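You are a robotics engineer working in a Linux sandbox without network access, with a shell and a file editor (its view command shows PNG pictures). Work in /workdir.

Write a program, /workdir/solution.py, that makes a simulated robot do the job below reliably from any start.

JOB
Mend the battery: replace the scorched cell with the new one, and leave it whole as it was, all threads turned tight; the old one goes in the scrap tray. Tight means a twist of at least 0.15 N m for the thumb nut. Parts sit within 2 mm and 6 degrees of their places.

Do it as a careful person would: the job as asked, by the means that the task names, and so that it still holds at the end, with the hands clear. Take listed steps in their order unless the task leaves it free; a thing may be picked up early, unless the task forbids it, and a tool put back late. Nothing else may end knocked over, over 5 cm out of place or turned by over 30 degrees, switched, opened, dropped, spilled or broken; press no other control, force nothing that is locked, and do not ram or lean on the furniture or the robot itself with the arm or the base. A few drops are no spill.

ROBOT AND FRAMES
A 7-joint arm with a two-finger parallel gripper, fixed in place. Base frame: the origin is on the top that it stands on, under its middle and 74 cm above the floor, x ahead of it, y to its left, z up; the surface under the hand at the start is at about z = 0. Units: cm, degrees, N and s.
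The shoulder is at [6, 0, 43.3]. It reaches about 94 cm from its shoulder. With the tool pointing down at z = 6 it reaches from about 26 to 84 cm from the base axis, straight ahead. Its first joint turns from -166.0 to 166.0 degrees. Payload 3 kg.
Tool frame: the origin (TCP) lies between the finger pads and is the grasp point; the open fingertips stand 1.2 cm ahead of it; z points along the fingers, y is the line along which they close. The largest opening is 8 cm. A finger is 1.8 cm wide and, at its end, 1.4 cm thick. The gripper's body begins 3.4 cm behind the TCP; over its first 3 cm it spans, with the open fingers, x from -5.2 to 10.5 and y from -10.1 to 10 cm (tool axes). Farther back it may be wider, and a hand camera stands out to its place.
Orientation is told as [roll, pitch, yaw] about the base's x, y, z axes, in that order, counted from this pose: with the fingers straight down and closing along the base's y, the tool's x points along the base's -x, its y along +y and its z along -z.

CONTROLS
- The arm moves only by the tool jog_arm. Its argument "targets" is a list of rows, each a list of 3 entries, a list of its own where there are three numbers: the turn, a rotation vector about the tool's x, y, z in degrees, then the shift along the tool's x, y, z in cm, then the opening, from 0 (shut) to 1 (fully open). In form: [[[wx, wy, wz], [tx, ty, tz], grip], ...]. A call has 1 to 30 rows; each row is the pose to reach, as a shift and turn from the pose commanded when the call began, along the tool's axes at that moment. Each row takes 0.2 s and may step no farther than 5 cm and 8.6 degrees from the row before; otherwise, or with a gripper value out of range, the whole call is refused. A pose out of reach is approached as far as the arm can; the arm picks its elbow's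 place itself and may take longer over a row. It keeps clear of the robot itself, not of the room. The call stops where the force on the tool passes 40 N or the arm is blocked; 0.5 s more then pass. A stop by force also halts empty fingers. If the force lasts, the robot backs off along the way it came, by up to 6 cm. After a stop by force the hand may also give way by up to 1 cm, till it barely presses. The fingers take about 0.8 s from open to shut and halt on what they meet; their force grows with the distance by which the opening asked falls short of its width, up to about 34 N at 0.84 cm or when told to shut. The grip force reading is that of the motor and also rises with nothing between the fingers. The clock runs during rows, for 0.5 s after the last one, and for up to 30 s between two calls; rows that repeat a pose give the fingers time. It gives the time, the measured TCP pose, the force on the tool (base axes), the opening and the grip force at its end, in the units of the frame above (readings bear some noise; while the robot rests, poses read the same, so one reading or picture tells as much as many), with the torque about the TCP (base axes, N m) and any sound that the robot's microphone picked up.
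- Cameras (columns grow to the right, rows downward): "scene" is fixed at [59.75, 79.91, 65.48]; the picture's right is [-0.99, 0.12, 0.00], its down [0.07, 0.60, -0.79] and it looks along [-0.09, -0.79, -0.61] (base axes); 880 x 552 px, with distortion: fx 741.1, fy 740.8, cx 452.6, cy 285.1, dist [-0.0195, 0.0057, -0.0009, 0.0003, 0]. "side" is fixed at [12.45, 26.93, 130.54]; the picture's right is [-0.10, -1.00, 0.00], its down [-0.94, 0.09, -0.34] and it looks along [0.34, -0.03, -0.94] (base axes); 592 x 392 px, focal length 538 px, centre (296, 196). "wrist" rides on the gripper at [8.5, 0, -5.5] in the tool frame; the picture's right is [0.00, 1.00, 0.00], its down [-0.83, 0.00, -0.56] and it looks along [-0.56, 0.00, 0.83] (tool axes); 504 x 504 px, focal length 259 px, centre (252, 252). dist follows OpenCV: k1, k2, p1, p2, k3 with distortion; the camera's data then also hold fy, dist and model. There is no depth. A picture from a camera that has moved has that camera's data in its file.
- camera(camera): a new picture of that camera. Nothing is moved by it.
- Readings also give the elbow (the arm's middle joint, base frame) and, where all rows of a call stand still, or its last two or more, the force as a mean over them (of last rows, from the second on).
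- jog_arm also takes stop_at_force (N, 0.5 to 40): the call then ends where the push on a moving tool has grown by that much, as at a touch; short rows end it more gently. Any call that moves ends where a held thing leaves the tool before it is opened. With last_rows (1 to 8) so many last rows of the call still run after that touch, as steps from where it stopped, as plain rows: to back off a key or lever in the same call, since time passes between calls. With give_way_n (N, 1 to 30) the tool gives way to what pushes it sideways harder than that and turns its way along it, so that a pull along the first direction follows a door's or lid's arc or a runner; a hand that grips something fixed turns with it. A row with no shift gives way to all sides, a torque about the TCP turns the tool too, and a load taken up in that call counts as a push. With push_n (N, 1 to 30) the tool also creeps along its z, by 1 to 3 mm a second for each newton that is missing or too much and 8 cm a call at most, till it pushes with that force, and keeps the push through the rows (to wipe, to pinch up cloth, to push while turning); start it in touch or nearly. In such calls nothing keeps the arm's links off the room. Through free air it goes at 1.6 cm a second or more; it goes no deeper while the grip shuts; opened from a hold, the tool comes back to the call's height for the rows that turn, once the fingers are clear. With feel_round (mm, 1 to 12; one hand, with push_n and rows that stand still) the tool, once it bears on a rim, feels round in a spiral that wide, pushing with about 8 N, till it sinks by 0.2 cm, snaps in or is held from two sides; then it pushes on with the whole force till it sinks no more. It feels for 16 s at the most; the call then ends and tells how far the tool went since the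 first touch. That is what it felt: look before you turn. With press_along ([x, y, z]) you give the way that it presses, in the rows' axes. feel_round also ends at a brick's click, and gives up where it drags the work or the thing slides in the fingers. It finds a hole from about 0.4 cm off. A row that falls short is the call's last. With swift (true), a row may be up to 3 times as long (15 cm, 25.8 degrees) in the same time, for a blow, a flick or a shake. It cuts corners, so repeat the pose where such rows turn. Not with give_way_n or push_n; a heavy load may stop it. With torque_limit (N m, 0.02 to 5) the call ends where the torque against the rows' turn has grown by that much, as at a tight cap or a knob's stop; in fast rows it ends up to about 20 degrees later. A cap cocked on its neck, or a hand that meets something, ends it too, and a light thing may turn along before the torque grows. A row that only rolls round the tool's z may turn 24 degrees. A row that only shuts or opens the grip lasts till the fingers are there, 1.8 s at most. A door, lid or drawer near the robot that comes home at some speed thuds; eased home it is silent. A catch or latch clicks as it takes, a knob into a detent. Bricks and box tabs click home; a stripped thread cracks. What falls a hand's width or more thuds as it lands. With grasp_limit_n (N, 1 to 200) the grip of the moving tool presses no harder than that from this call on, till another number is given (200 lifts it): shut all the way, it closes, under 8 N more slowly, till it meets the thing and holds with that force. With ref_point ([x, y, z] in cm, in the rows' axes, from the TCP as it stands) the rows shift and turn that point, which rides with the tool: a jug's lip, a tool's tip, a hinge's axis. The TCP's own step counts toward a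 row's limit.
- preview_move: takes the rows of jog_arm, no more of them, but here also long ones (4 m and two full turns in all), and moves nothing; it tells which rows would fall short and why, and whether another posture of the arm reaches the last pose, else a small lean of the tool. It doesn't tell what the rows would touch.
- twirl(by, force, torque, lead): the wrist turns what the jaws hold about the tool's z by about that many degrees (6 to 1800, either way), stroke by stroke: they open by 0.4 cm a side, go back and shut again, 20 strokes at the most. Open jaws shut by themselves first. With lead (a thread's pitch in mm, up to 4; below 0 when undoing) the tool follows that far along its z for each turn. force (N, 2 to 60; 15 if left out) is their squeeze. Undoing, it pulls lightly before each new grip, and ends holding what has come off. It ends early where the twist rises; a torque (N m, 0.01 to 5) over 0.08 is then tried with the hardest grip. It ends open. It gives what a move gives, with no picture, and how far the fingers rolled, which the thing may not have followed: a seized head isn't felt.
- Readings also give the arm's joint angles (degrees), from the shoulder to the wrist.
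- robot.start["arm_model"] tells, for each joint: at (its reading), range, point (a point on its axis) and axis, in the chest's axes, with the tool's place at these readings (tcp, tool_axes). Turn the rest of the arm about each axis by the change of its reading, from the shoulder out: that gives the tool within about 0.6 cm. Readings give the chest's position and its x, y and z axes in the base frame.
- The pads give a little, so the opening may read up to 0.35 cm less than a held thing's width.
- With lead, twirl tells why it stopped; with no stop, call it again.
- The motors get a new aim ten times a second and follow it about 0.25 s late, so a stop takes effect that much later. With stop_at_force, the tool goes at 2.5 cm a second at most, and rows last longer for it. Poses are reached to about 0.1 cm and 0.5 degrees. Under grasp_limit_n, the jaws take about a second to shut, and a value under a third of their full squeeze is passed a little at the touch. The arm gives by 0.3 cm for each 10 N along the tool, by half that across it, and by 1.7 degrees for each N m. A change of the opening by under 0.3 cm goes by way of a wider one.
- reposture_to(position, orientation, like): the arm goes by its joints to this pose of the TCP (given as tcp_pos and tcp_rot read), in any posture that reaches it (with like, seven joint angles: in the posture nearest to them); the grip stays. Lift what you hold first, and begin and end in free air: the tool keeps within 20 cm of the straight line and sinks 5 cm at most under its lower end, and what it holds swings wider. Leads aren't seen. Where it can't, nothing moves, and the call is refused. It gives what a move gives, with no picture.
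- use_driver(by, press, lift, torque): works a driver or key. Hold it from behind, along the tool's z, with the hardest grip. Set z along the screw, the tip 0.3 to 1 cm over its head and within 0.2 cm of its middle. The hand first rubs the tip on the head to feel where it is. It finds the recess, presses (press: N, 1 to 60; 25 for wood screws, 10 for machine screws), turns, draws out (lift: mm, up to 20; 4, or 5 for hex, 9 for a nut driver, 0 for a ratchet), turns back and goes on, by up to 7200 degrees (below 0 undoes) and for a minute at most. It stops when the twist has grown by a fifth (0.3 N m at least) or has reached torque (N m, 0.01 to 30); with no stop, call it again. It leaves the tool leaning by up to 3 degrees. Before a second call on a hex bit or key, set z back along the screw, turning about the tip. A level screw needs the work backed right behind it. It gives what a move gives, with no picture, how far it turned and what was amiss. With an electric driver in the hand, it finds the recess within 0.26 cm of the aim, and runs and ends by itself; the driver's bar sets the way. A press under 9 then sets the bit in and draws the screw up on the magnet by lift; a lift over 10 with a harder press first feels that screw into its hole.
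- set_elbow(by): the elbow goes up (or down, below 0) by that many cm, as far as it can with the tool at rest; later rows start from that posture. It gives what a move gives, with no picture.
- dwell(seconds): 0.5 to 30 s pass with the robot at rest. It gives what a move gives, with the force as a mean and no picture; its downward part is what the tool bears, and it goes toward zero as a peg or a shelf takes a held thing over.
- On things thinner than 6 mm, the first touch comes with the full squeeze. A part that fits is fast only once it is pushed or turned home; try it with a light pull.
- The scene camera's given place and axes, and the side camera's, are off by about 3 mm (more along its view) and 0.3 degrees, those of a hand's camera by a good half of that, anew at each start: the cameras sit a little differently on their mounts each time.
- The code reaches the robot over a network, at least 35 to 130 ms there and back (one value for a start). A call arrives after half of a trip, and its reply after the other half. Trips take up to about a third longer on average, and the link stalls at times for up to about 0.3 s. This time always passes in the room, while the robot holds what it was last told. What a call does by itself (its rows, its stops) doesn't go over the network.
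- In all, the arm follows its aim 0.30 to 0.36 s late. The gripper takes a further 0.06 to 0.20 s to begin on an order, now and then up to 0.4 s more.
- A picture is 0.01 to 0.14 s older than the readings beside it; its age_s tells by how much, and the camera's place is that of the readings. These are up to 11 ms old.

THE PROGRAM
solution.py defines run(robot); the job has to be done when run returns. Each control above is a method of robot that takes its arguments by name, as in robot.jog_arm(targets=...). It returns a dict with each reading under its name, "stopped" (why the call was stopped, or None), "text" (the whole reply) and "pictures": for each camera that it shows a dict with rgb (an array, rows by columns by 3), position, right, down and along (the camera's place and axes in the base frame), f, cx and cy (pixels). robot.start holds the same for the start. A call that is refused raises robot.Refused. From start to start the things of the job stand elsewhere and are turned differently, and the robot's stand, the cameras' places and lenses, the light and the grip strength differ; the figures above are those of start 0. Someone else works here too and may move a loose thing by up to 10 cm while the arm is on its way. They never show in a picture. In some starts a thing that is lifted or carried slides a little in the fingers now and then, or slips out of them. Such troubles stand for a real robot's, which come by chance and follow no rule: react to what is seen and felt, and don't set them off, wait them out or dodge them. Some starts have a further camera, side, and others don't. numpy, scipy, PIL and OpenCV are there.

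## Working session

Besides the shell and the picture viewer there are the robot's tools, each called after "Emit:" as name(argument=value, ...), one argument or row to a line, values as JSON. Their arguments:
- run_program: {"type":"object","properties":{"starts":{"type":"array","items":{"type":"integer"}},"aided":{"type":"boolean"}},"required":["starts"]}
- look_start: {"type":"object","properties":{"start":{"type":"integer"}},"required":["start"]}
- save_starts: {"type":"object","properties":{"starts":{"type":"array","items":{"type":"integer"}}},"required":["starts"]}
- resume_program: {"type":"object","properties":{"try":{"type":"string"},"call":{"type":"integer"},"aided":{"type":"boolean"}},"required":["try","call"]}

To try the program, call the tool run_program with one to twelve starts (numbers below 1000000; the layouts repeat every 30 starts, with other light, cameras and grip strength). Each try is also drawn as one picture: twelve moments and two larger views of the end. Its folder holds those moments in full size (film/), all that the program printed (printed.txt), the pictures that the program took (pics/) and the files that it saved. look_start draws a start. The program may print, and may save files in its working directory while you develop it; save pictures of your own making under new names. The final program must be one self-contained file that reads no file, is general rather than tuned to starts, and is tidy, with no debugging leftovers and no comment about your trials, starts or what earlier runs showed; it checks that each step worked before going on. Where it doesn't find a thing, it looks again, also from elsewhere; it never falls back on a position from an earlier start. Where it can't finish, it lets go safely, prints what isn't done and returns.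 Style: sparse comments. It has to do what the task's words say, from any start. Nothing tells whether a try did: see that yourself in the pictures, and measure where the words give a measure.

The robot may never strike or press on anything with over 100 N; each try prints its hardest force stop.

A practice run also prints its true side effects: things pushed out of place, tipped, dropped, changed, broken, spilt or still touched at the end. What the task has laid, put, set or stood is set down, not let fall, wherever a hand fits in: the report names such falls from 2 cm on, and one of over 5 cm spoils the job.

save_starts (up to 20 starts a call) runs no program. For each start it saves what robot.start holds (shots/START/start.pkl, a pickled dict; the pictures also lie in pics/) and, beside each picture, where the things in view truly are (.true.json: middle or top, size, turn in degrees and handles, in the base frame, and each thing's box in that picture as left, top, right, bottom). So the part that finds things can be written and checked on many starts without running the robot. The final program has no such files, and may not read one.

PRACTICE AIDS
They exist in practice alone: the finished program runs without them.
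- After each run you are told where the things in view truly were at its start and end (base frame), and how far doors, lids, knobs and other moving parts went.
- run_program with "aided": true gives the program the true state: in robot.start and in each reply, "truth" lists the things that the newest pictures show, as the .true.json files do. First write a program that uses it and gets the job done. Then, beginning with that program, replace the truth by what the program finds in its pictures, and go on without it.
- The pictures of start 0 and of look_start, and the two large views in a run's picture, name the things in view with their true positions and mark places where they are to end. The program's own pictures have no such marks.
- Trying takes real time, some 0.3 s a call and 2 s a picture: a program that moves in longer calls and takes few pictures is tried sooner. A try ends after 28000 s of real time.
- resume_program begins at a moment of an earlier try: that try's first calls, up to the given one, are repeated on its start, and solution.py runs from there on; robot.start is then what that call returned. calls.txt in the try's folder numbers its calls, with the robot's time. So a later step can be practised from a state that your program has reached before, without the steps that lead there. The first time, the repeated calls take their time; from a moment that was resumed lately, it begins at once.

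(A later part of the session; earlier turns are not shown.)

```bash
cd /workdir && cmp solution.py final_051.py && echo same && wc -l solution.py && grep -c dwell runs/051_*/calls.txt; for d in runs/051_*; do echo "== $d"; cat $d/printed.txt | head -10; done
```

```text
same
1976 solution.py
runs/051_start100189/calls.txt:1
runs/051_start101212/calls.txt:1
runs/051_start102235/calls.txt:1
runs/051_start103258/calls.txt:1
runs/051_start92012/calls.txt:1
runs/051_start93035/calls.txt:3
runs/051_start94056/calls.txt:1
runs/051_start95078/calls.txt:1
runs/051_start96101/calls.txt:1
runs/051_start97124/calls.txt:2
runs/051_start98143/calls.txt:1
runs/051_start99166/calls.txt:1
== runs/051_start100189
The battery is mended.
== runs/051_start101212
The battery is mended.
== runs/051_start102235
The battery is mended.
== runs/051_start103258
The battery is mended.
== runs/051_start92012
The battery is mended.
== runs/051_start93035
The battery is mended.
== runs/051_start94056
The battery is mended.
== runs/051_start95078
The battery is mended.
== runs/051_start96101
The battery is mended.
== runs/051_start97124
The battery is mended.
== runs/051_start98143
The battery is mended.
== runs/051_start99166
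The battery is mended.
```

```bash
cd /workdir && grep -n "dwell" solution.py; for d in runs/051_*; do echo "$d calls=$(wc -l < $d/calls.txt) twirl=$(grep -c twirl $d/calls.txt) cam=$(grep -c camera $d/calls.txt)"; done; ls runs/051_* | head -20; head -20 runs/$(ls runs | grep ^051_ | head -1)/calls.txt
```

```text
1616:            arm.call("dwell", seconds=3)
1801:                self.arm.call("dwell", seconds=2)
runs/051_start100189 calls=506 twirl=13 cam=164
runs/051_start101212 calls=514 twirl=13 cam=172
runs/051_start102235 calls=497 twirl=13 cam=164
runs/051_start103258 calls=567 twirl=13 cam=189
runs/051_start92012 calls=521 twirl=13 cam=176
runs/051_start93035 calls=568 twirl=15 cam=186
runs/051_start94056 calls=488 twirl=13 cam=164
runs/051_start95078 calls=501 twirl=13 cam=164
runs/051_start96101 calls=485 twirl=13 cam=164
runs/051_start97124 calls=528 twirl=13 cam=180
runs/051_start98143 calls=511 twirl=13 cam=168
runs/051_start99166 calls=578 twirl=13 cam=177
runs/051_start100189:
calls.txt
film
film.png
pics
printed.txt
solution.py

runs/051_start101212:
calls.txt
film
film.png
pics
printed.txt
solution.py

runs/051_start102235:
calls.txt
film
film.png
1 0.1 s camera
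2 0.2 s camera
3 1.1 s jog_arm
4 2.5 s jog_arm
5 2.6 s camera
6 2.7 s camera
7 2.7 s camera
8 5.3 s jog_arm
9 5.3 s camera
10 5.4 s camera
11 7.1 s jog_arm
12 9.3 s jog_arm
13 9.4 s camera
14 13.1 s jog_arm
15 14.6 s jog_arm
16 14.6 s camera
17 16.7 s jog_arm
18 17.7 s set_elbow
19 19.1 s jog_arm
20 20.1 s set_elbow
```

```bash
cd /workdir && sed -n 1595,1640p solution.py; echo ......; sed -n 1780,1830p solution.py; grep -n dwell runs/051_start93035/calls.txt runs/051_start97124/calls.txt; grep -n twirl runs/051_start93035/calls.txt runs/051_start97124/calls.txt; cat cidx.py; cat mont.py
```

```text
            self.room_wanted = {}

    def tidy(self, thing):
        """Brings a part a step nearer to standing upright and free; says whether it could."""
        low = abs(thing.bottom() - BOARD_TOP) < 0.3 and thing.corners()[:, 2].max() < BOARD_TOP + 3.3
        by_pack = self.bench.jig.distance(thing.points()) < 8
        in_vain = sum(t.kind == thing.kind and abs(tilt(t) - tilt(thing)) < 20 for t in self.left_poses[-2:])
        return (low and thing.kind == "plate" and tilt(thing) > 80 and self.push(thing, self.rolling(thing, thing.pose))
                or in_vain == 2 and self.make_room(thing)
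                or self.shift(thing)
                or low and by_pack and self.push(thing, self.pushing_out(thing))
                or self.make_room(thing)
                or low and not by_pack and self.push(thing, self.pushing_out(thing)))

    def recover(self):
        """Gets the hand free again after a setback."""
        arm, bench = self.arm, self.bench
        if bench.held and not arm.held_width:
            bench.held.pose = arm.tool @ bench.in_hand
            bench.lose(bench.held)
            bench.held = None
            arm.call("dwell", seconds=3)
        if bench.held:
            self.lift()
            self.check_load()
            rests = turning_steps(bench.held) + RESTS[bench.held.kind]
            self.park(next((up for up in rests if self.parking(bench.held, bench.in_hand, up) is not None), Z))
        else:
            self.rise()

    def give_up(self):
        """Lets go of any load safely and lifts the hand away."""
        arm = self.arm
        for _ in range(3):
            with suppress(Setback):
                self.recover()
                break
        with suppress(Setback):
            if self.bench.held:
                arm.creep(at_height(arm.aim, 1.5), 3, 0.3)
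                self.let_go()
        with suppress(Setback):
            arm.move(at_height(arm.aim, max(28, arm.aim[2, 3])))


# ---------------------------------------------------------------- the job
......
                return tool
        return None

    def pick_old_cell(self, slopes):
        cell = self.old_cell
        return self.hand.pick(cell, cell.pose[2, :3], lambda in_hand: self.tray_place(in_hand, slopes) is not None)

    def in_tray(self):
        return self.bench.in_tray(self.old_cell.at) and self.old_cell.bottom() < self.bench.tray.at[2] - 0.2

    def scrap(self):
        bench, hand, cell = self.bench, self.hand, self.old_cell
        for _ in range(6):
            self.find_lost(cell)
            if bench.recheck([bench.look(), bench.look("scene")]):
                self.find_lost(cell)
            done = self.laid_down and self.in_tray()
            if not done and (self.pick_old_cell(LYING) or self.pick_old_cell(ANY_SLOPE)):
                hand.set_down(self.tray_place)
                self.laid_down = True
                bench.lose(cell)
                self.arm.call("dwell", seconds=2)
            elif self.in_tray():
                bench.release(cell)
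                return
            elif not hand.tidy(cell):
                raise Failure("the hand cannot get at the old cell")
        raise Failure("the old cell does not stay in the tray")

    # -- putting together

    def find_studs(self):
        bench = self.bench
        pictures = [bench.look_from(bench.spot(x, 0, OVER_PACK), bench.yaw + turn)
                    for x, turn in ((0, -90), (0, 0), (9, 0))]
        place, quality = refine(bench.holder.posed(bench.frame), pictures, bench.others(bench.holder),
                                (0.06, 0.06, 0.001, 0.001, 0.001, 0.4), spans=(4, 2.5, 2))
        if quality > 0.5:
            bench.holder.pose = place

    def seating(self, thing, in_hand):
        seat = self.seat(thing)
        return self.hand.holding_at(seat, in_hand) if thing.kind in ROUND else seat @ inverse(in_hand)

    def can_seat(self, thing, in_hand):
        tool = self.seating(thing, in_hand)
        return (norm(yaw_and_lean(tool)[1]) < (3 if thing.kind == "nut" else 25) and in_hand[2, 3] > 0.4
                and self.bench.can_lower(tool, opening_for(thing, in_hand), thing, 0.1))

    def insert(self):
        """Lowers the held part onto its seat; where it meets a rim instead, tries again a little to the side."""
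runs/051_start93035/calls.txt:91:91 473.1 s dwell
runs/051_start93035/calls.txt:228:228 809.1 s dwell
runs/051_start93035/calls.txt:275:275 885.4 s dwell
runs/051_start97124/calls.txt:201:201 609.9 s dwell
runs/051_start97124/calls.txt:284:284 734.6 s dwell
runs/051_start93035/calls.txt:54:54 140.6 s twirl
runs/051_start93035/calls.txt:55:55 216.7 s twirl
runs/051_start93035/calls.txt:56:56 249.1 s twirl
runs/051_start93035/calls.txt:86:86 356.5 s twirl
runs/051_start93035/calls.txt:87:87 420.3 s twirl
runs/051_start93035/calls.txt:88:88 467.1 s twirl
runs/051_start93035/calls.txt:110:110 573.6 s twirl
runs/051_start93035/calls.txt:111:111 644.0 s twirl
runs/051_start93035/calls.txt:461:461 1201.2 s twirl
runs/051_start93035/calls.txt:478:478 1294.2 s twirl
runs/051_start93035/calls.txt:479:479 1363.2 s twirl
runs/051_start93035/calls.txt:515:515 1446.8 s twirl
runs/051_start93035/calls.txt:532:532 1536.5 s twirl
runs/051_start93035/calls.txt:533:533 1606.2 s twirl
runs/051_start93035/calls.txt:552:552 1647.9 s twirl
runs/051_start97124/calls.txt:53:53 136.9 s twirl
runs/051_start97124/calls.txt:54:54 199.9 s twirl
runs/051_start97124/calls.txt:55:55 245.5 s twirl
runs/051_start97124/calls.txt:84:84 349.3 s twirl
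runs/051_start97124/calls.txt:85:85 412.0 s twirl
runs/051_start97124/calls.txt:86:86 459.1 s twirl
runs/051_start97124/calls.txt:418:418 962.3 s twirl
runs/051_start97124/calls.txt:435:435 1049.7 s twirl
runs/051_start97124/calls.txt:436:436 1119.1 s twirl
runs/051_start97124/calls.txt:472:472 1197.3 s twirl
runs/051_start97124/calls.txt:490:490 1286.2 s twirl
runs/051_start97124/calls.txt:491:491 1354.8 s twirl
runs/051_start97124/calls.txt:514:514 1398.9 s twirl
import sys,glob,os
d=sys.argv[1]; a,b=int(sys.argv[2]),int(sys.argv[3])
calls=[l.split() for l in open(d+'/calls.txt')]
pics=sorted([os.path.basename(p)[:-4] for p in glob.glob(d+'/pics/*.png') if not os.path.basename(p).startswith('000')],key=lambda s:int(s.split('_')[0]))
it=iter(pics); out=[]
for c in calls:
    n=next(it) if c[3]=='camera' else c[3]
    if a<=int(c[0])<=b: out.append(f'{c[0]}@{c[1]}:{n}')
print(' '.join(out))
import sys,cv2,numpy as np,glob
d=sys.argv[1]; names=sys.argv[3:]; W=int(sys.argv[2]); ims=[]
for n in names:
    f=glob.glob(f'{d}/pics/{n}_*.png')[0]; im=cv2.imread(f); k=W/max(im.shape[:2]); im=cv2.resize(im,None,fx=k,fy=k,interpolation=cv2.INTER_AREA)
    o=np.zeros((W,W,3),np.uint8); o[:im.shape[0],:im.shape[1]]=im[:W,:W]; cv2.putText(o,n,(5,20),0,0.7,(0,255,255),2); ims.append(o)
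c=1600//W
while len(ims)%c: ims.append(ims[0]*0)
cv2.imwrite('view/m.png',np.vstack([np.hstack(ims[i:i+c]) for i in range(0,len(ims),c)]))
```

```bash
cd /workdir && python3 cidx.py runs/051_start93035 82 116; echo; python3 cidx.py runs/051_start93035 212 240; echo; python3 cidx.py runs/051_start93035 262 282; echo; python3 cidx.py runs/051_start97124 186 215; echo; python3 cidx.py runs/051_start97124 275 290
```

```text
82@283.1:jog_arm 83@285.1:jog_arm 84@286.7:jog_arm 85@287.8:jog_arm 86@356.5:twirl 87@420.3:twirl 88@467.1:twirl 89@467.2:108_wrist 90@469.4:jog_arm 91@473.1:dwell 92@475.1:jog_arm 93@477.3:jog_arm 94@479.1:jog_arm 95@480.3:set_elbow 96@481.9:jog_arm 97@482.0:116_wrist 98@485.9:jog_arm 99@486.0:118_wrist 100@488.0:jog_arm 101@488.1:120_wrist 102@488.3:121_scene 103@489.7:jog_arm 104@491.4:jog_arm 105@491.5:124_wrist 106@493.2:jog_arm 107@495.2:jog_arm 108@496.8:jog_arm 109@497.9:jog_arm 110@573.6:twirl 111@644.0:twirl 112@644.1:133_wrist 113@645.9:jog_arm 114@646.0:135_wrist 115@646.6:136_scene 116@649.1:jog_arm

212@782.1:jog_arm 213@787.4:jog_arm 214@790.0:jog_arm 215@791.9:set_elbow 216@793.6:jog_arm 217@793.8:238_wrist 218@794.2:239_scene 219@796.3:jog_arm 220@796.5:241_wrist 221@797.0:242_scene 222@798.9:jog_arm 223@801.0:jog_arm 224@801.2:245_wrist 225@802.7:jog_arm 226@804.7:jog_arm 227@806.5:jog_arm 228@809.1:dwell 229@810.7:jog_arm 230@812.9:jog_arm 231@817.8:jog_arm 232@820.4:jog_arm 233@820.5:254_wrist 234@820.7:255_scene 235@820.8:256_side 236@824.5:jog_arm 237@825.5:set_elbow 238@827.7:jog_arm 239@827.8:260_wrist 240@831.7:jog_arm

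262@864.4:283_wrist 263@866.1:jog_arm 264@868.1:jog_arm 265@869.6:jog_arm 266@870.8:jog_arm 267@871.9:jog_arm 268@873.1:jog_arm 269@874.3:jog_arm 270@874.5:291_wrist 271@876.1:jog_arm 272@876.2:293_wrist 273@878.8:jog_arm 274@881.8:jog_arm 275@885.4:dwell 276@887.4:jog_arm 277@891.4:jog_arm 278@893.1:jog_arm 279@893.3:300_wrist 280@897.2:jog_arm 281@897.3:302_wrist 282@899.1:jog_arm

186@588.0:203_scene 187@590.1:jog_arm 188@593.6:jog_arm 189@595.5:jog_arm 190@595.6:207_wrist 191@596.0:208_scene 192@597.8:jog_arm 193@597.9:210_wrist 194@598.3:211_scene 195@600.1:jog_arm 196@602.2:jog_arm 197@602.3:214_wrist 198@603.7:jog_arm 199@605.7:jog_arm 200@607.4:jog_arm 201@609.9:dwell 202@611.2:jog_arm 203@613.3:jog_arm 204@616.8:jog_arm 205@616.9:222_wrist 206@617.0:223_scene 207@617.0:224_side 208@620.6:jog_arm 209@622.7:jog_arm 210@622.8:227_wrist 211@626.5:jog_arm 212@626.6:229_wrist 213@630.3:jog_arm 214@632.0:set_elbow 215@633.5:jog_arm

275@720.2:jog_arm 276@721.2:jog_arm 277@722.3:jog_arm 278@723.4:jog_arm 279@723.5:297_wrist 280@725.1:jog_arm 281@725.1:299_wrist 282@728.3:jog_arm 283@731.0:jog_arm 284@734.6:dwell 285@736.5:jog_arm 286@738.0:jog_arm 287@741.7:jog_arm 288@741.8:306_wrist 289@745.5:jog_arm 290@745.6:308_wrist
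```

```bash
cd /workdir && python3 mont.py runs/051_start93035 400 108 116 118 120 291 293 300 302 && cp view/m.png view/m_a.png && python3 mont.py runs/051_start97124 400 297 299 306 308 && cp view/m.png view/m_b.png
```

```text
(no output)
```

View /workdir/view/m_a.png

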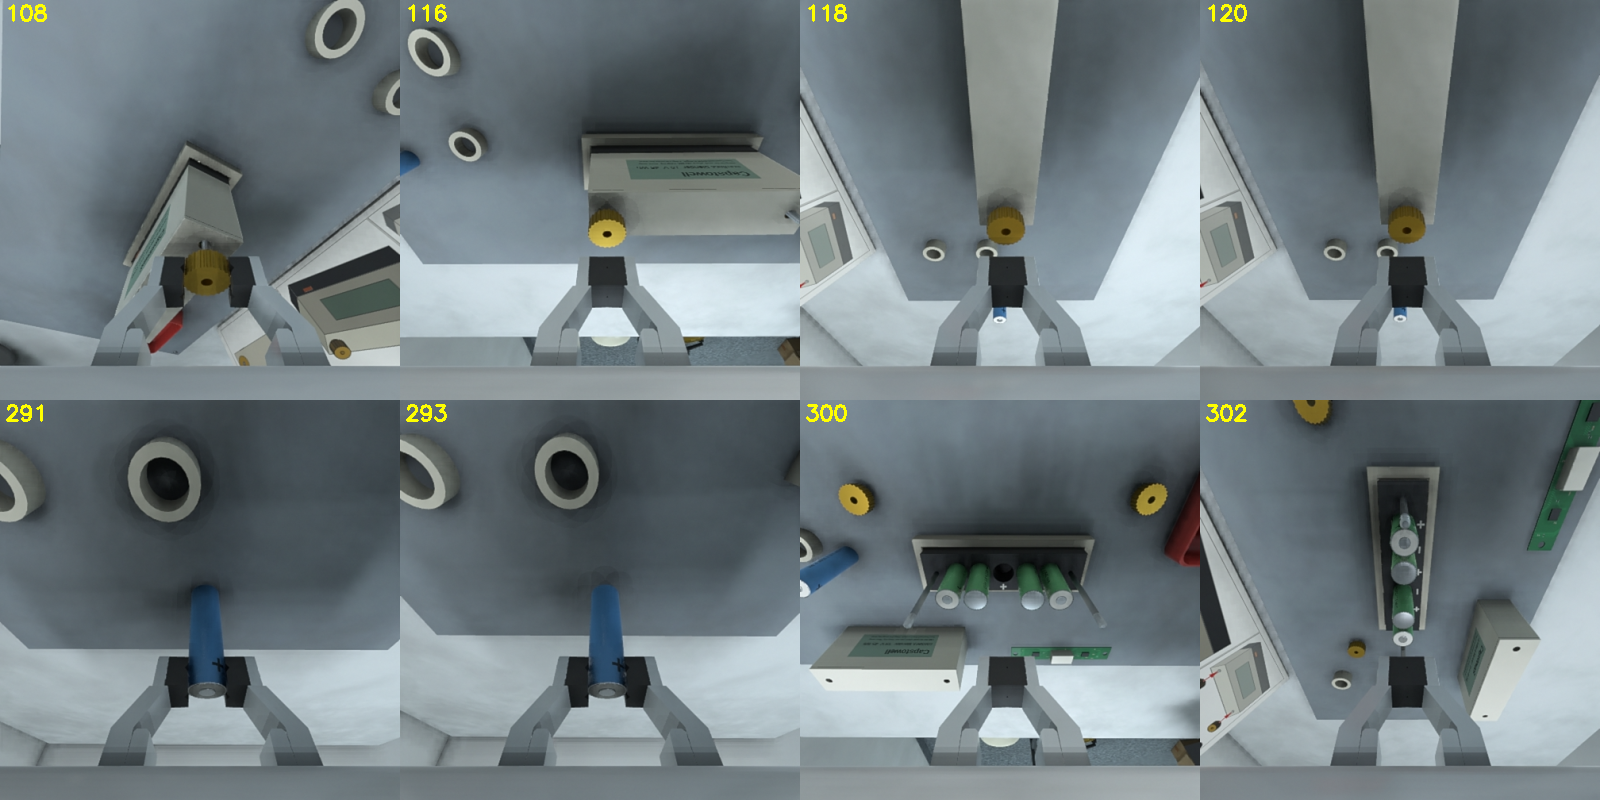

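View /workdir/view/m_b.png

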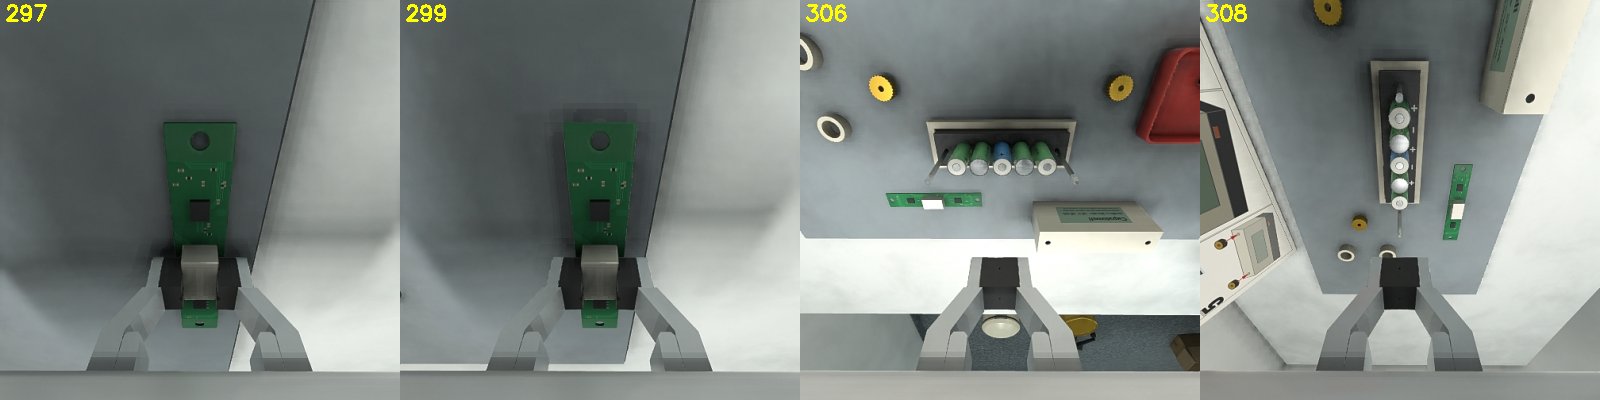

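View /workdir/runs/051_start99166/film.png

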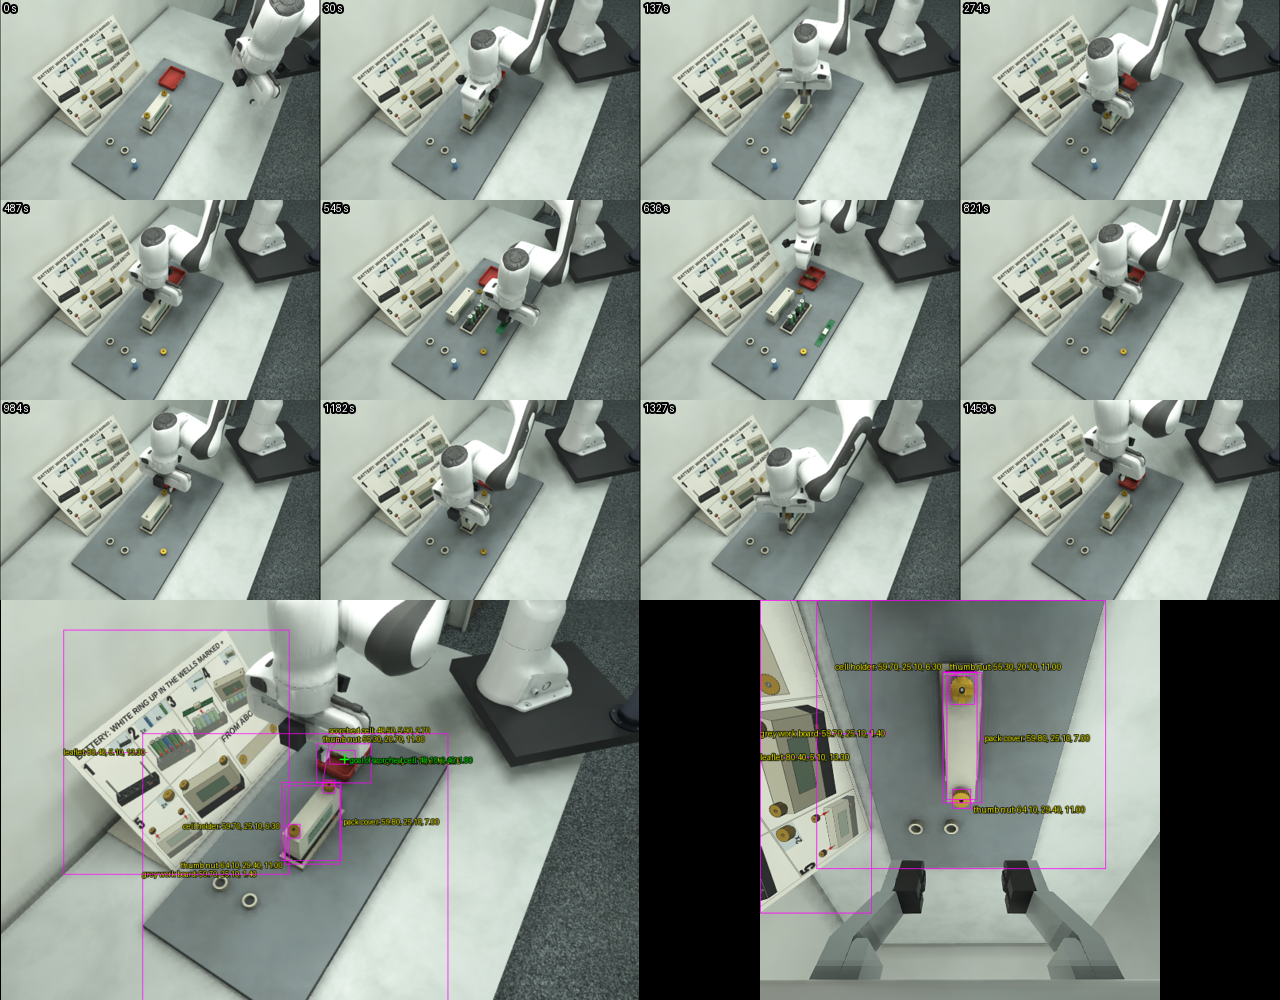

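View /workdir/runs/051_start103258/film.png

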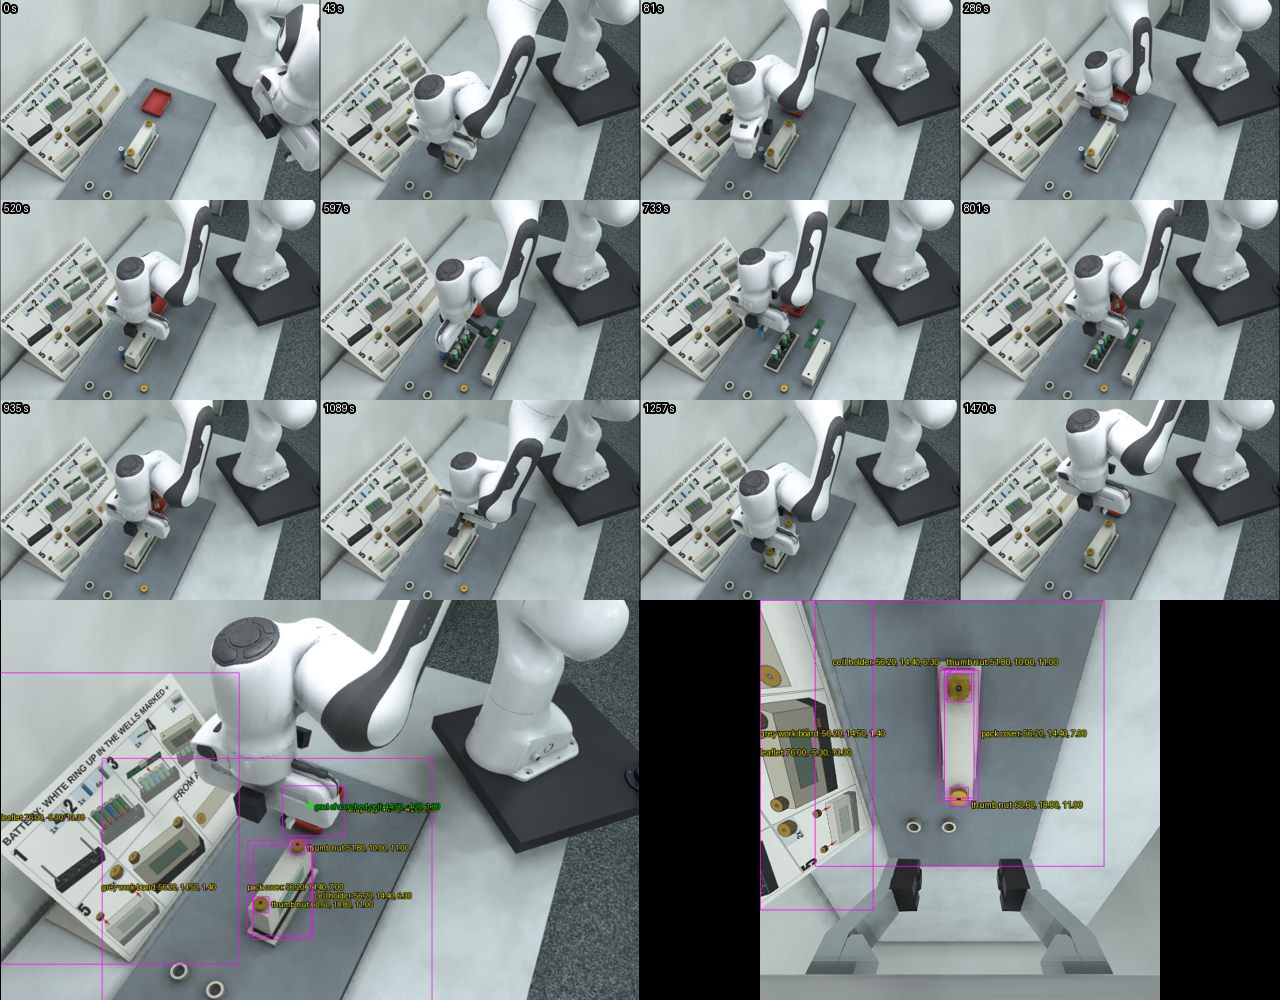

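```bash
cd /workdir && grep -n "0\.24\|TIGHT" solution.py | head; grep -n "open(\|truth\|np.load\|pickle\|imread" solution.py; python3 -m py_compile solution.py && echo compiles
```

```text
96:        rod((x, 0, 7.05), 0.24, 3.25), rod((x, 0, 10.7), 0.25, 0.4, "steel"), rod((x, 0, 11.15), 0.16, 0.05, "steel"))],
1642:THREAD_MM, THREAD_LENGTH, TWIRL_N, TIGHTEN_NM = 0.8, 0.45, 30, 0.24
1900:        rolled = self.spin(nut, "torque asked for", by=1800, lead=THREAD_MM, torque=TIGHTEN_NM)
compiles
```

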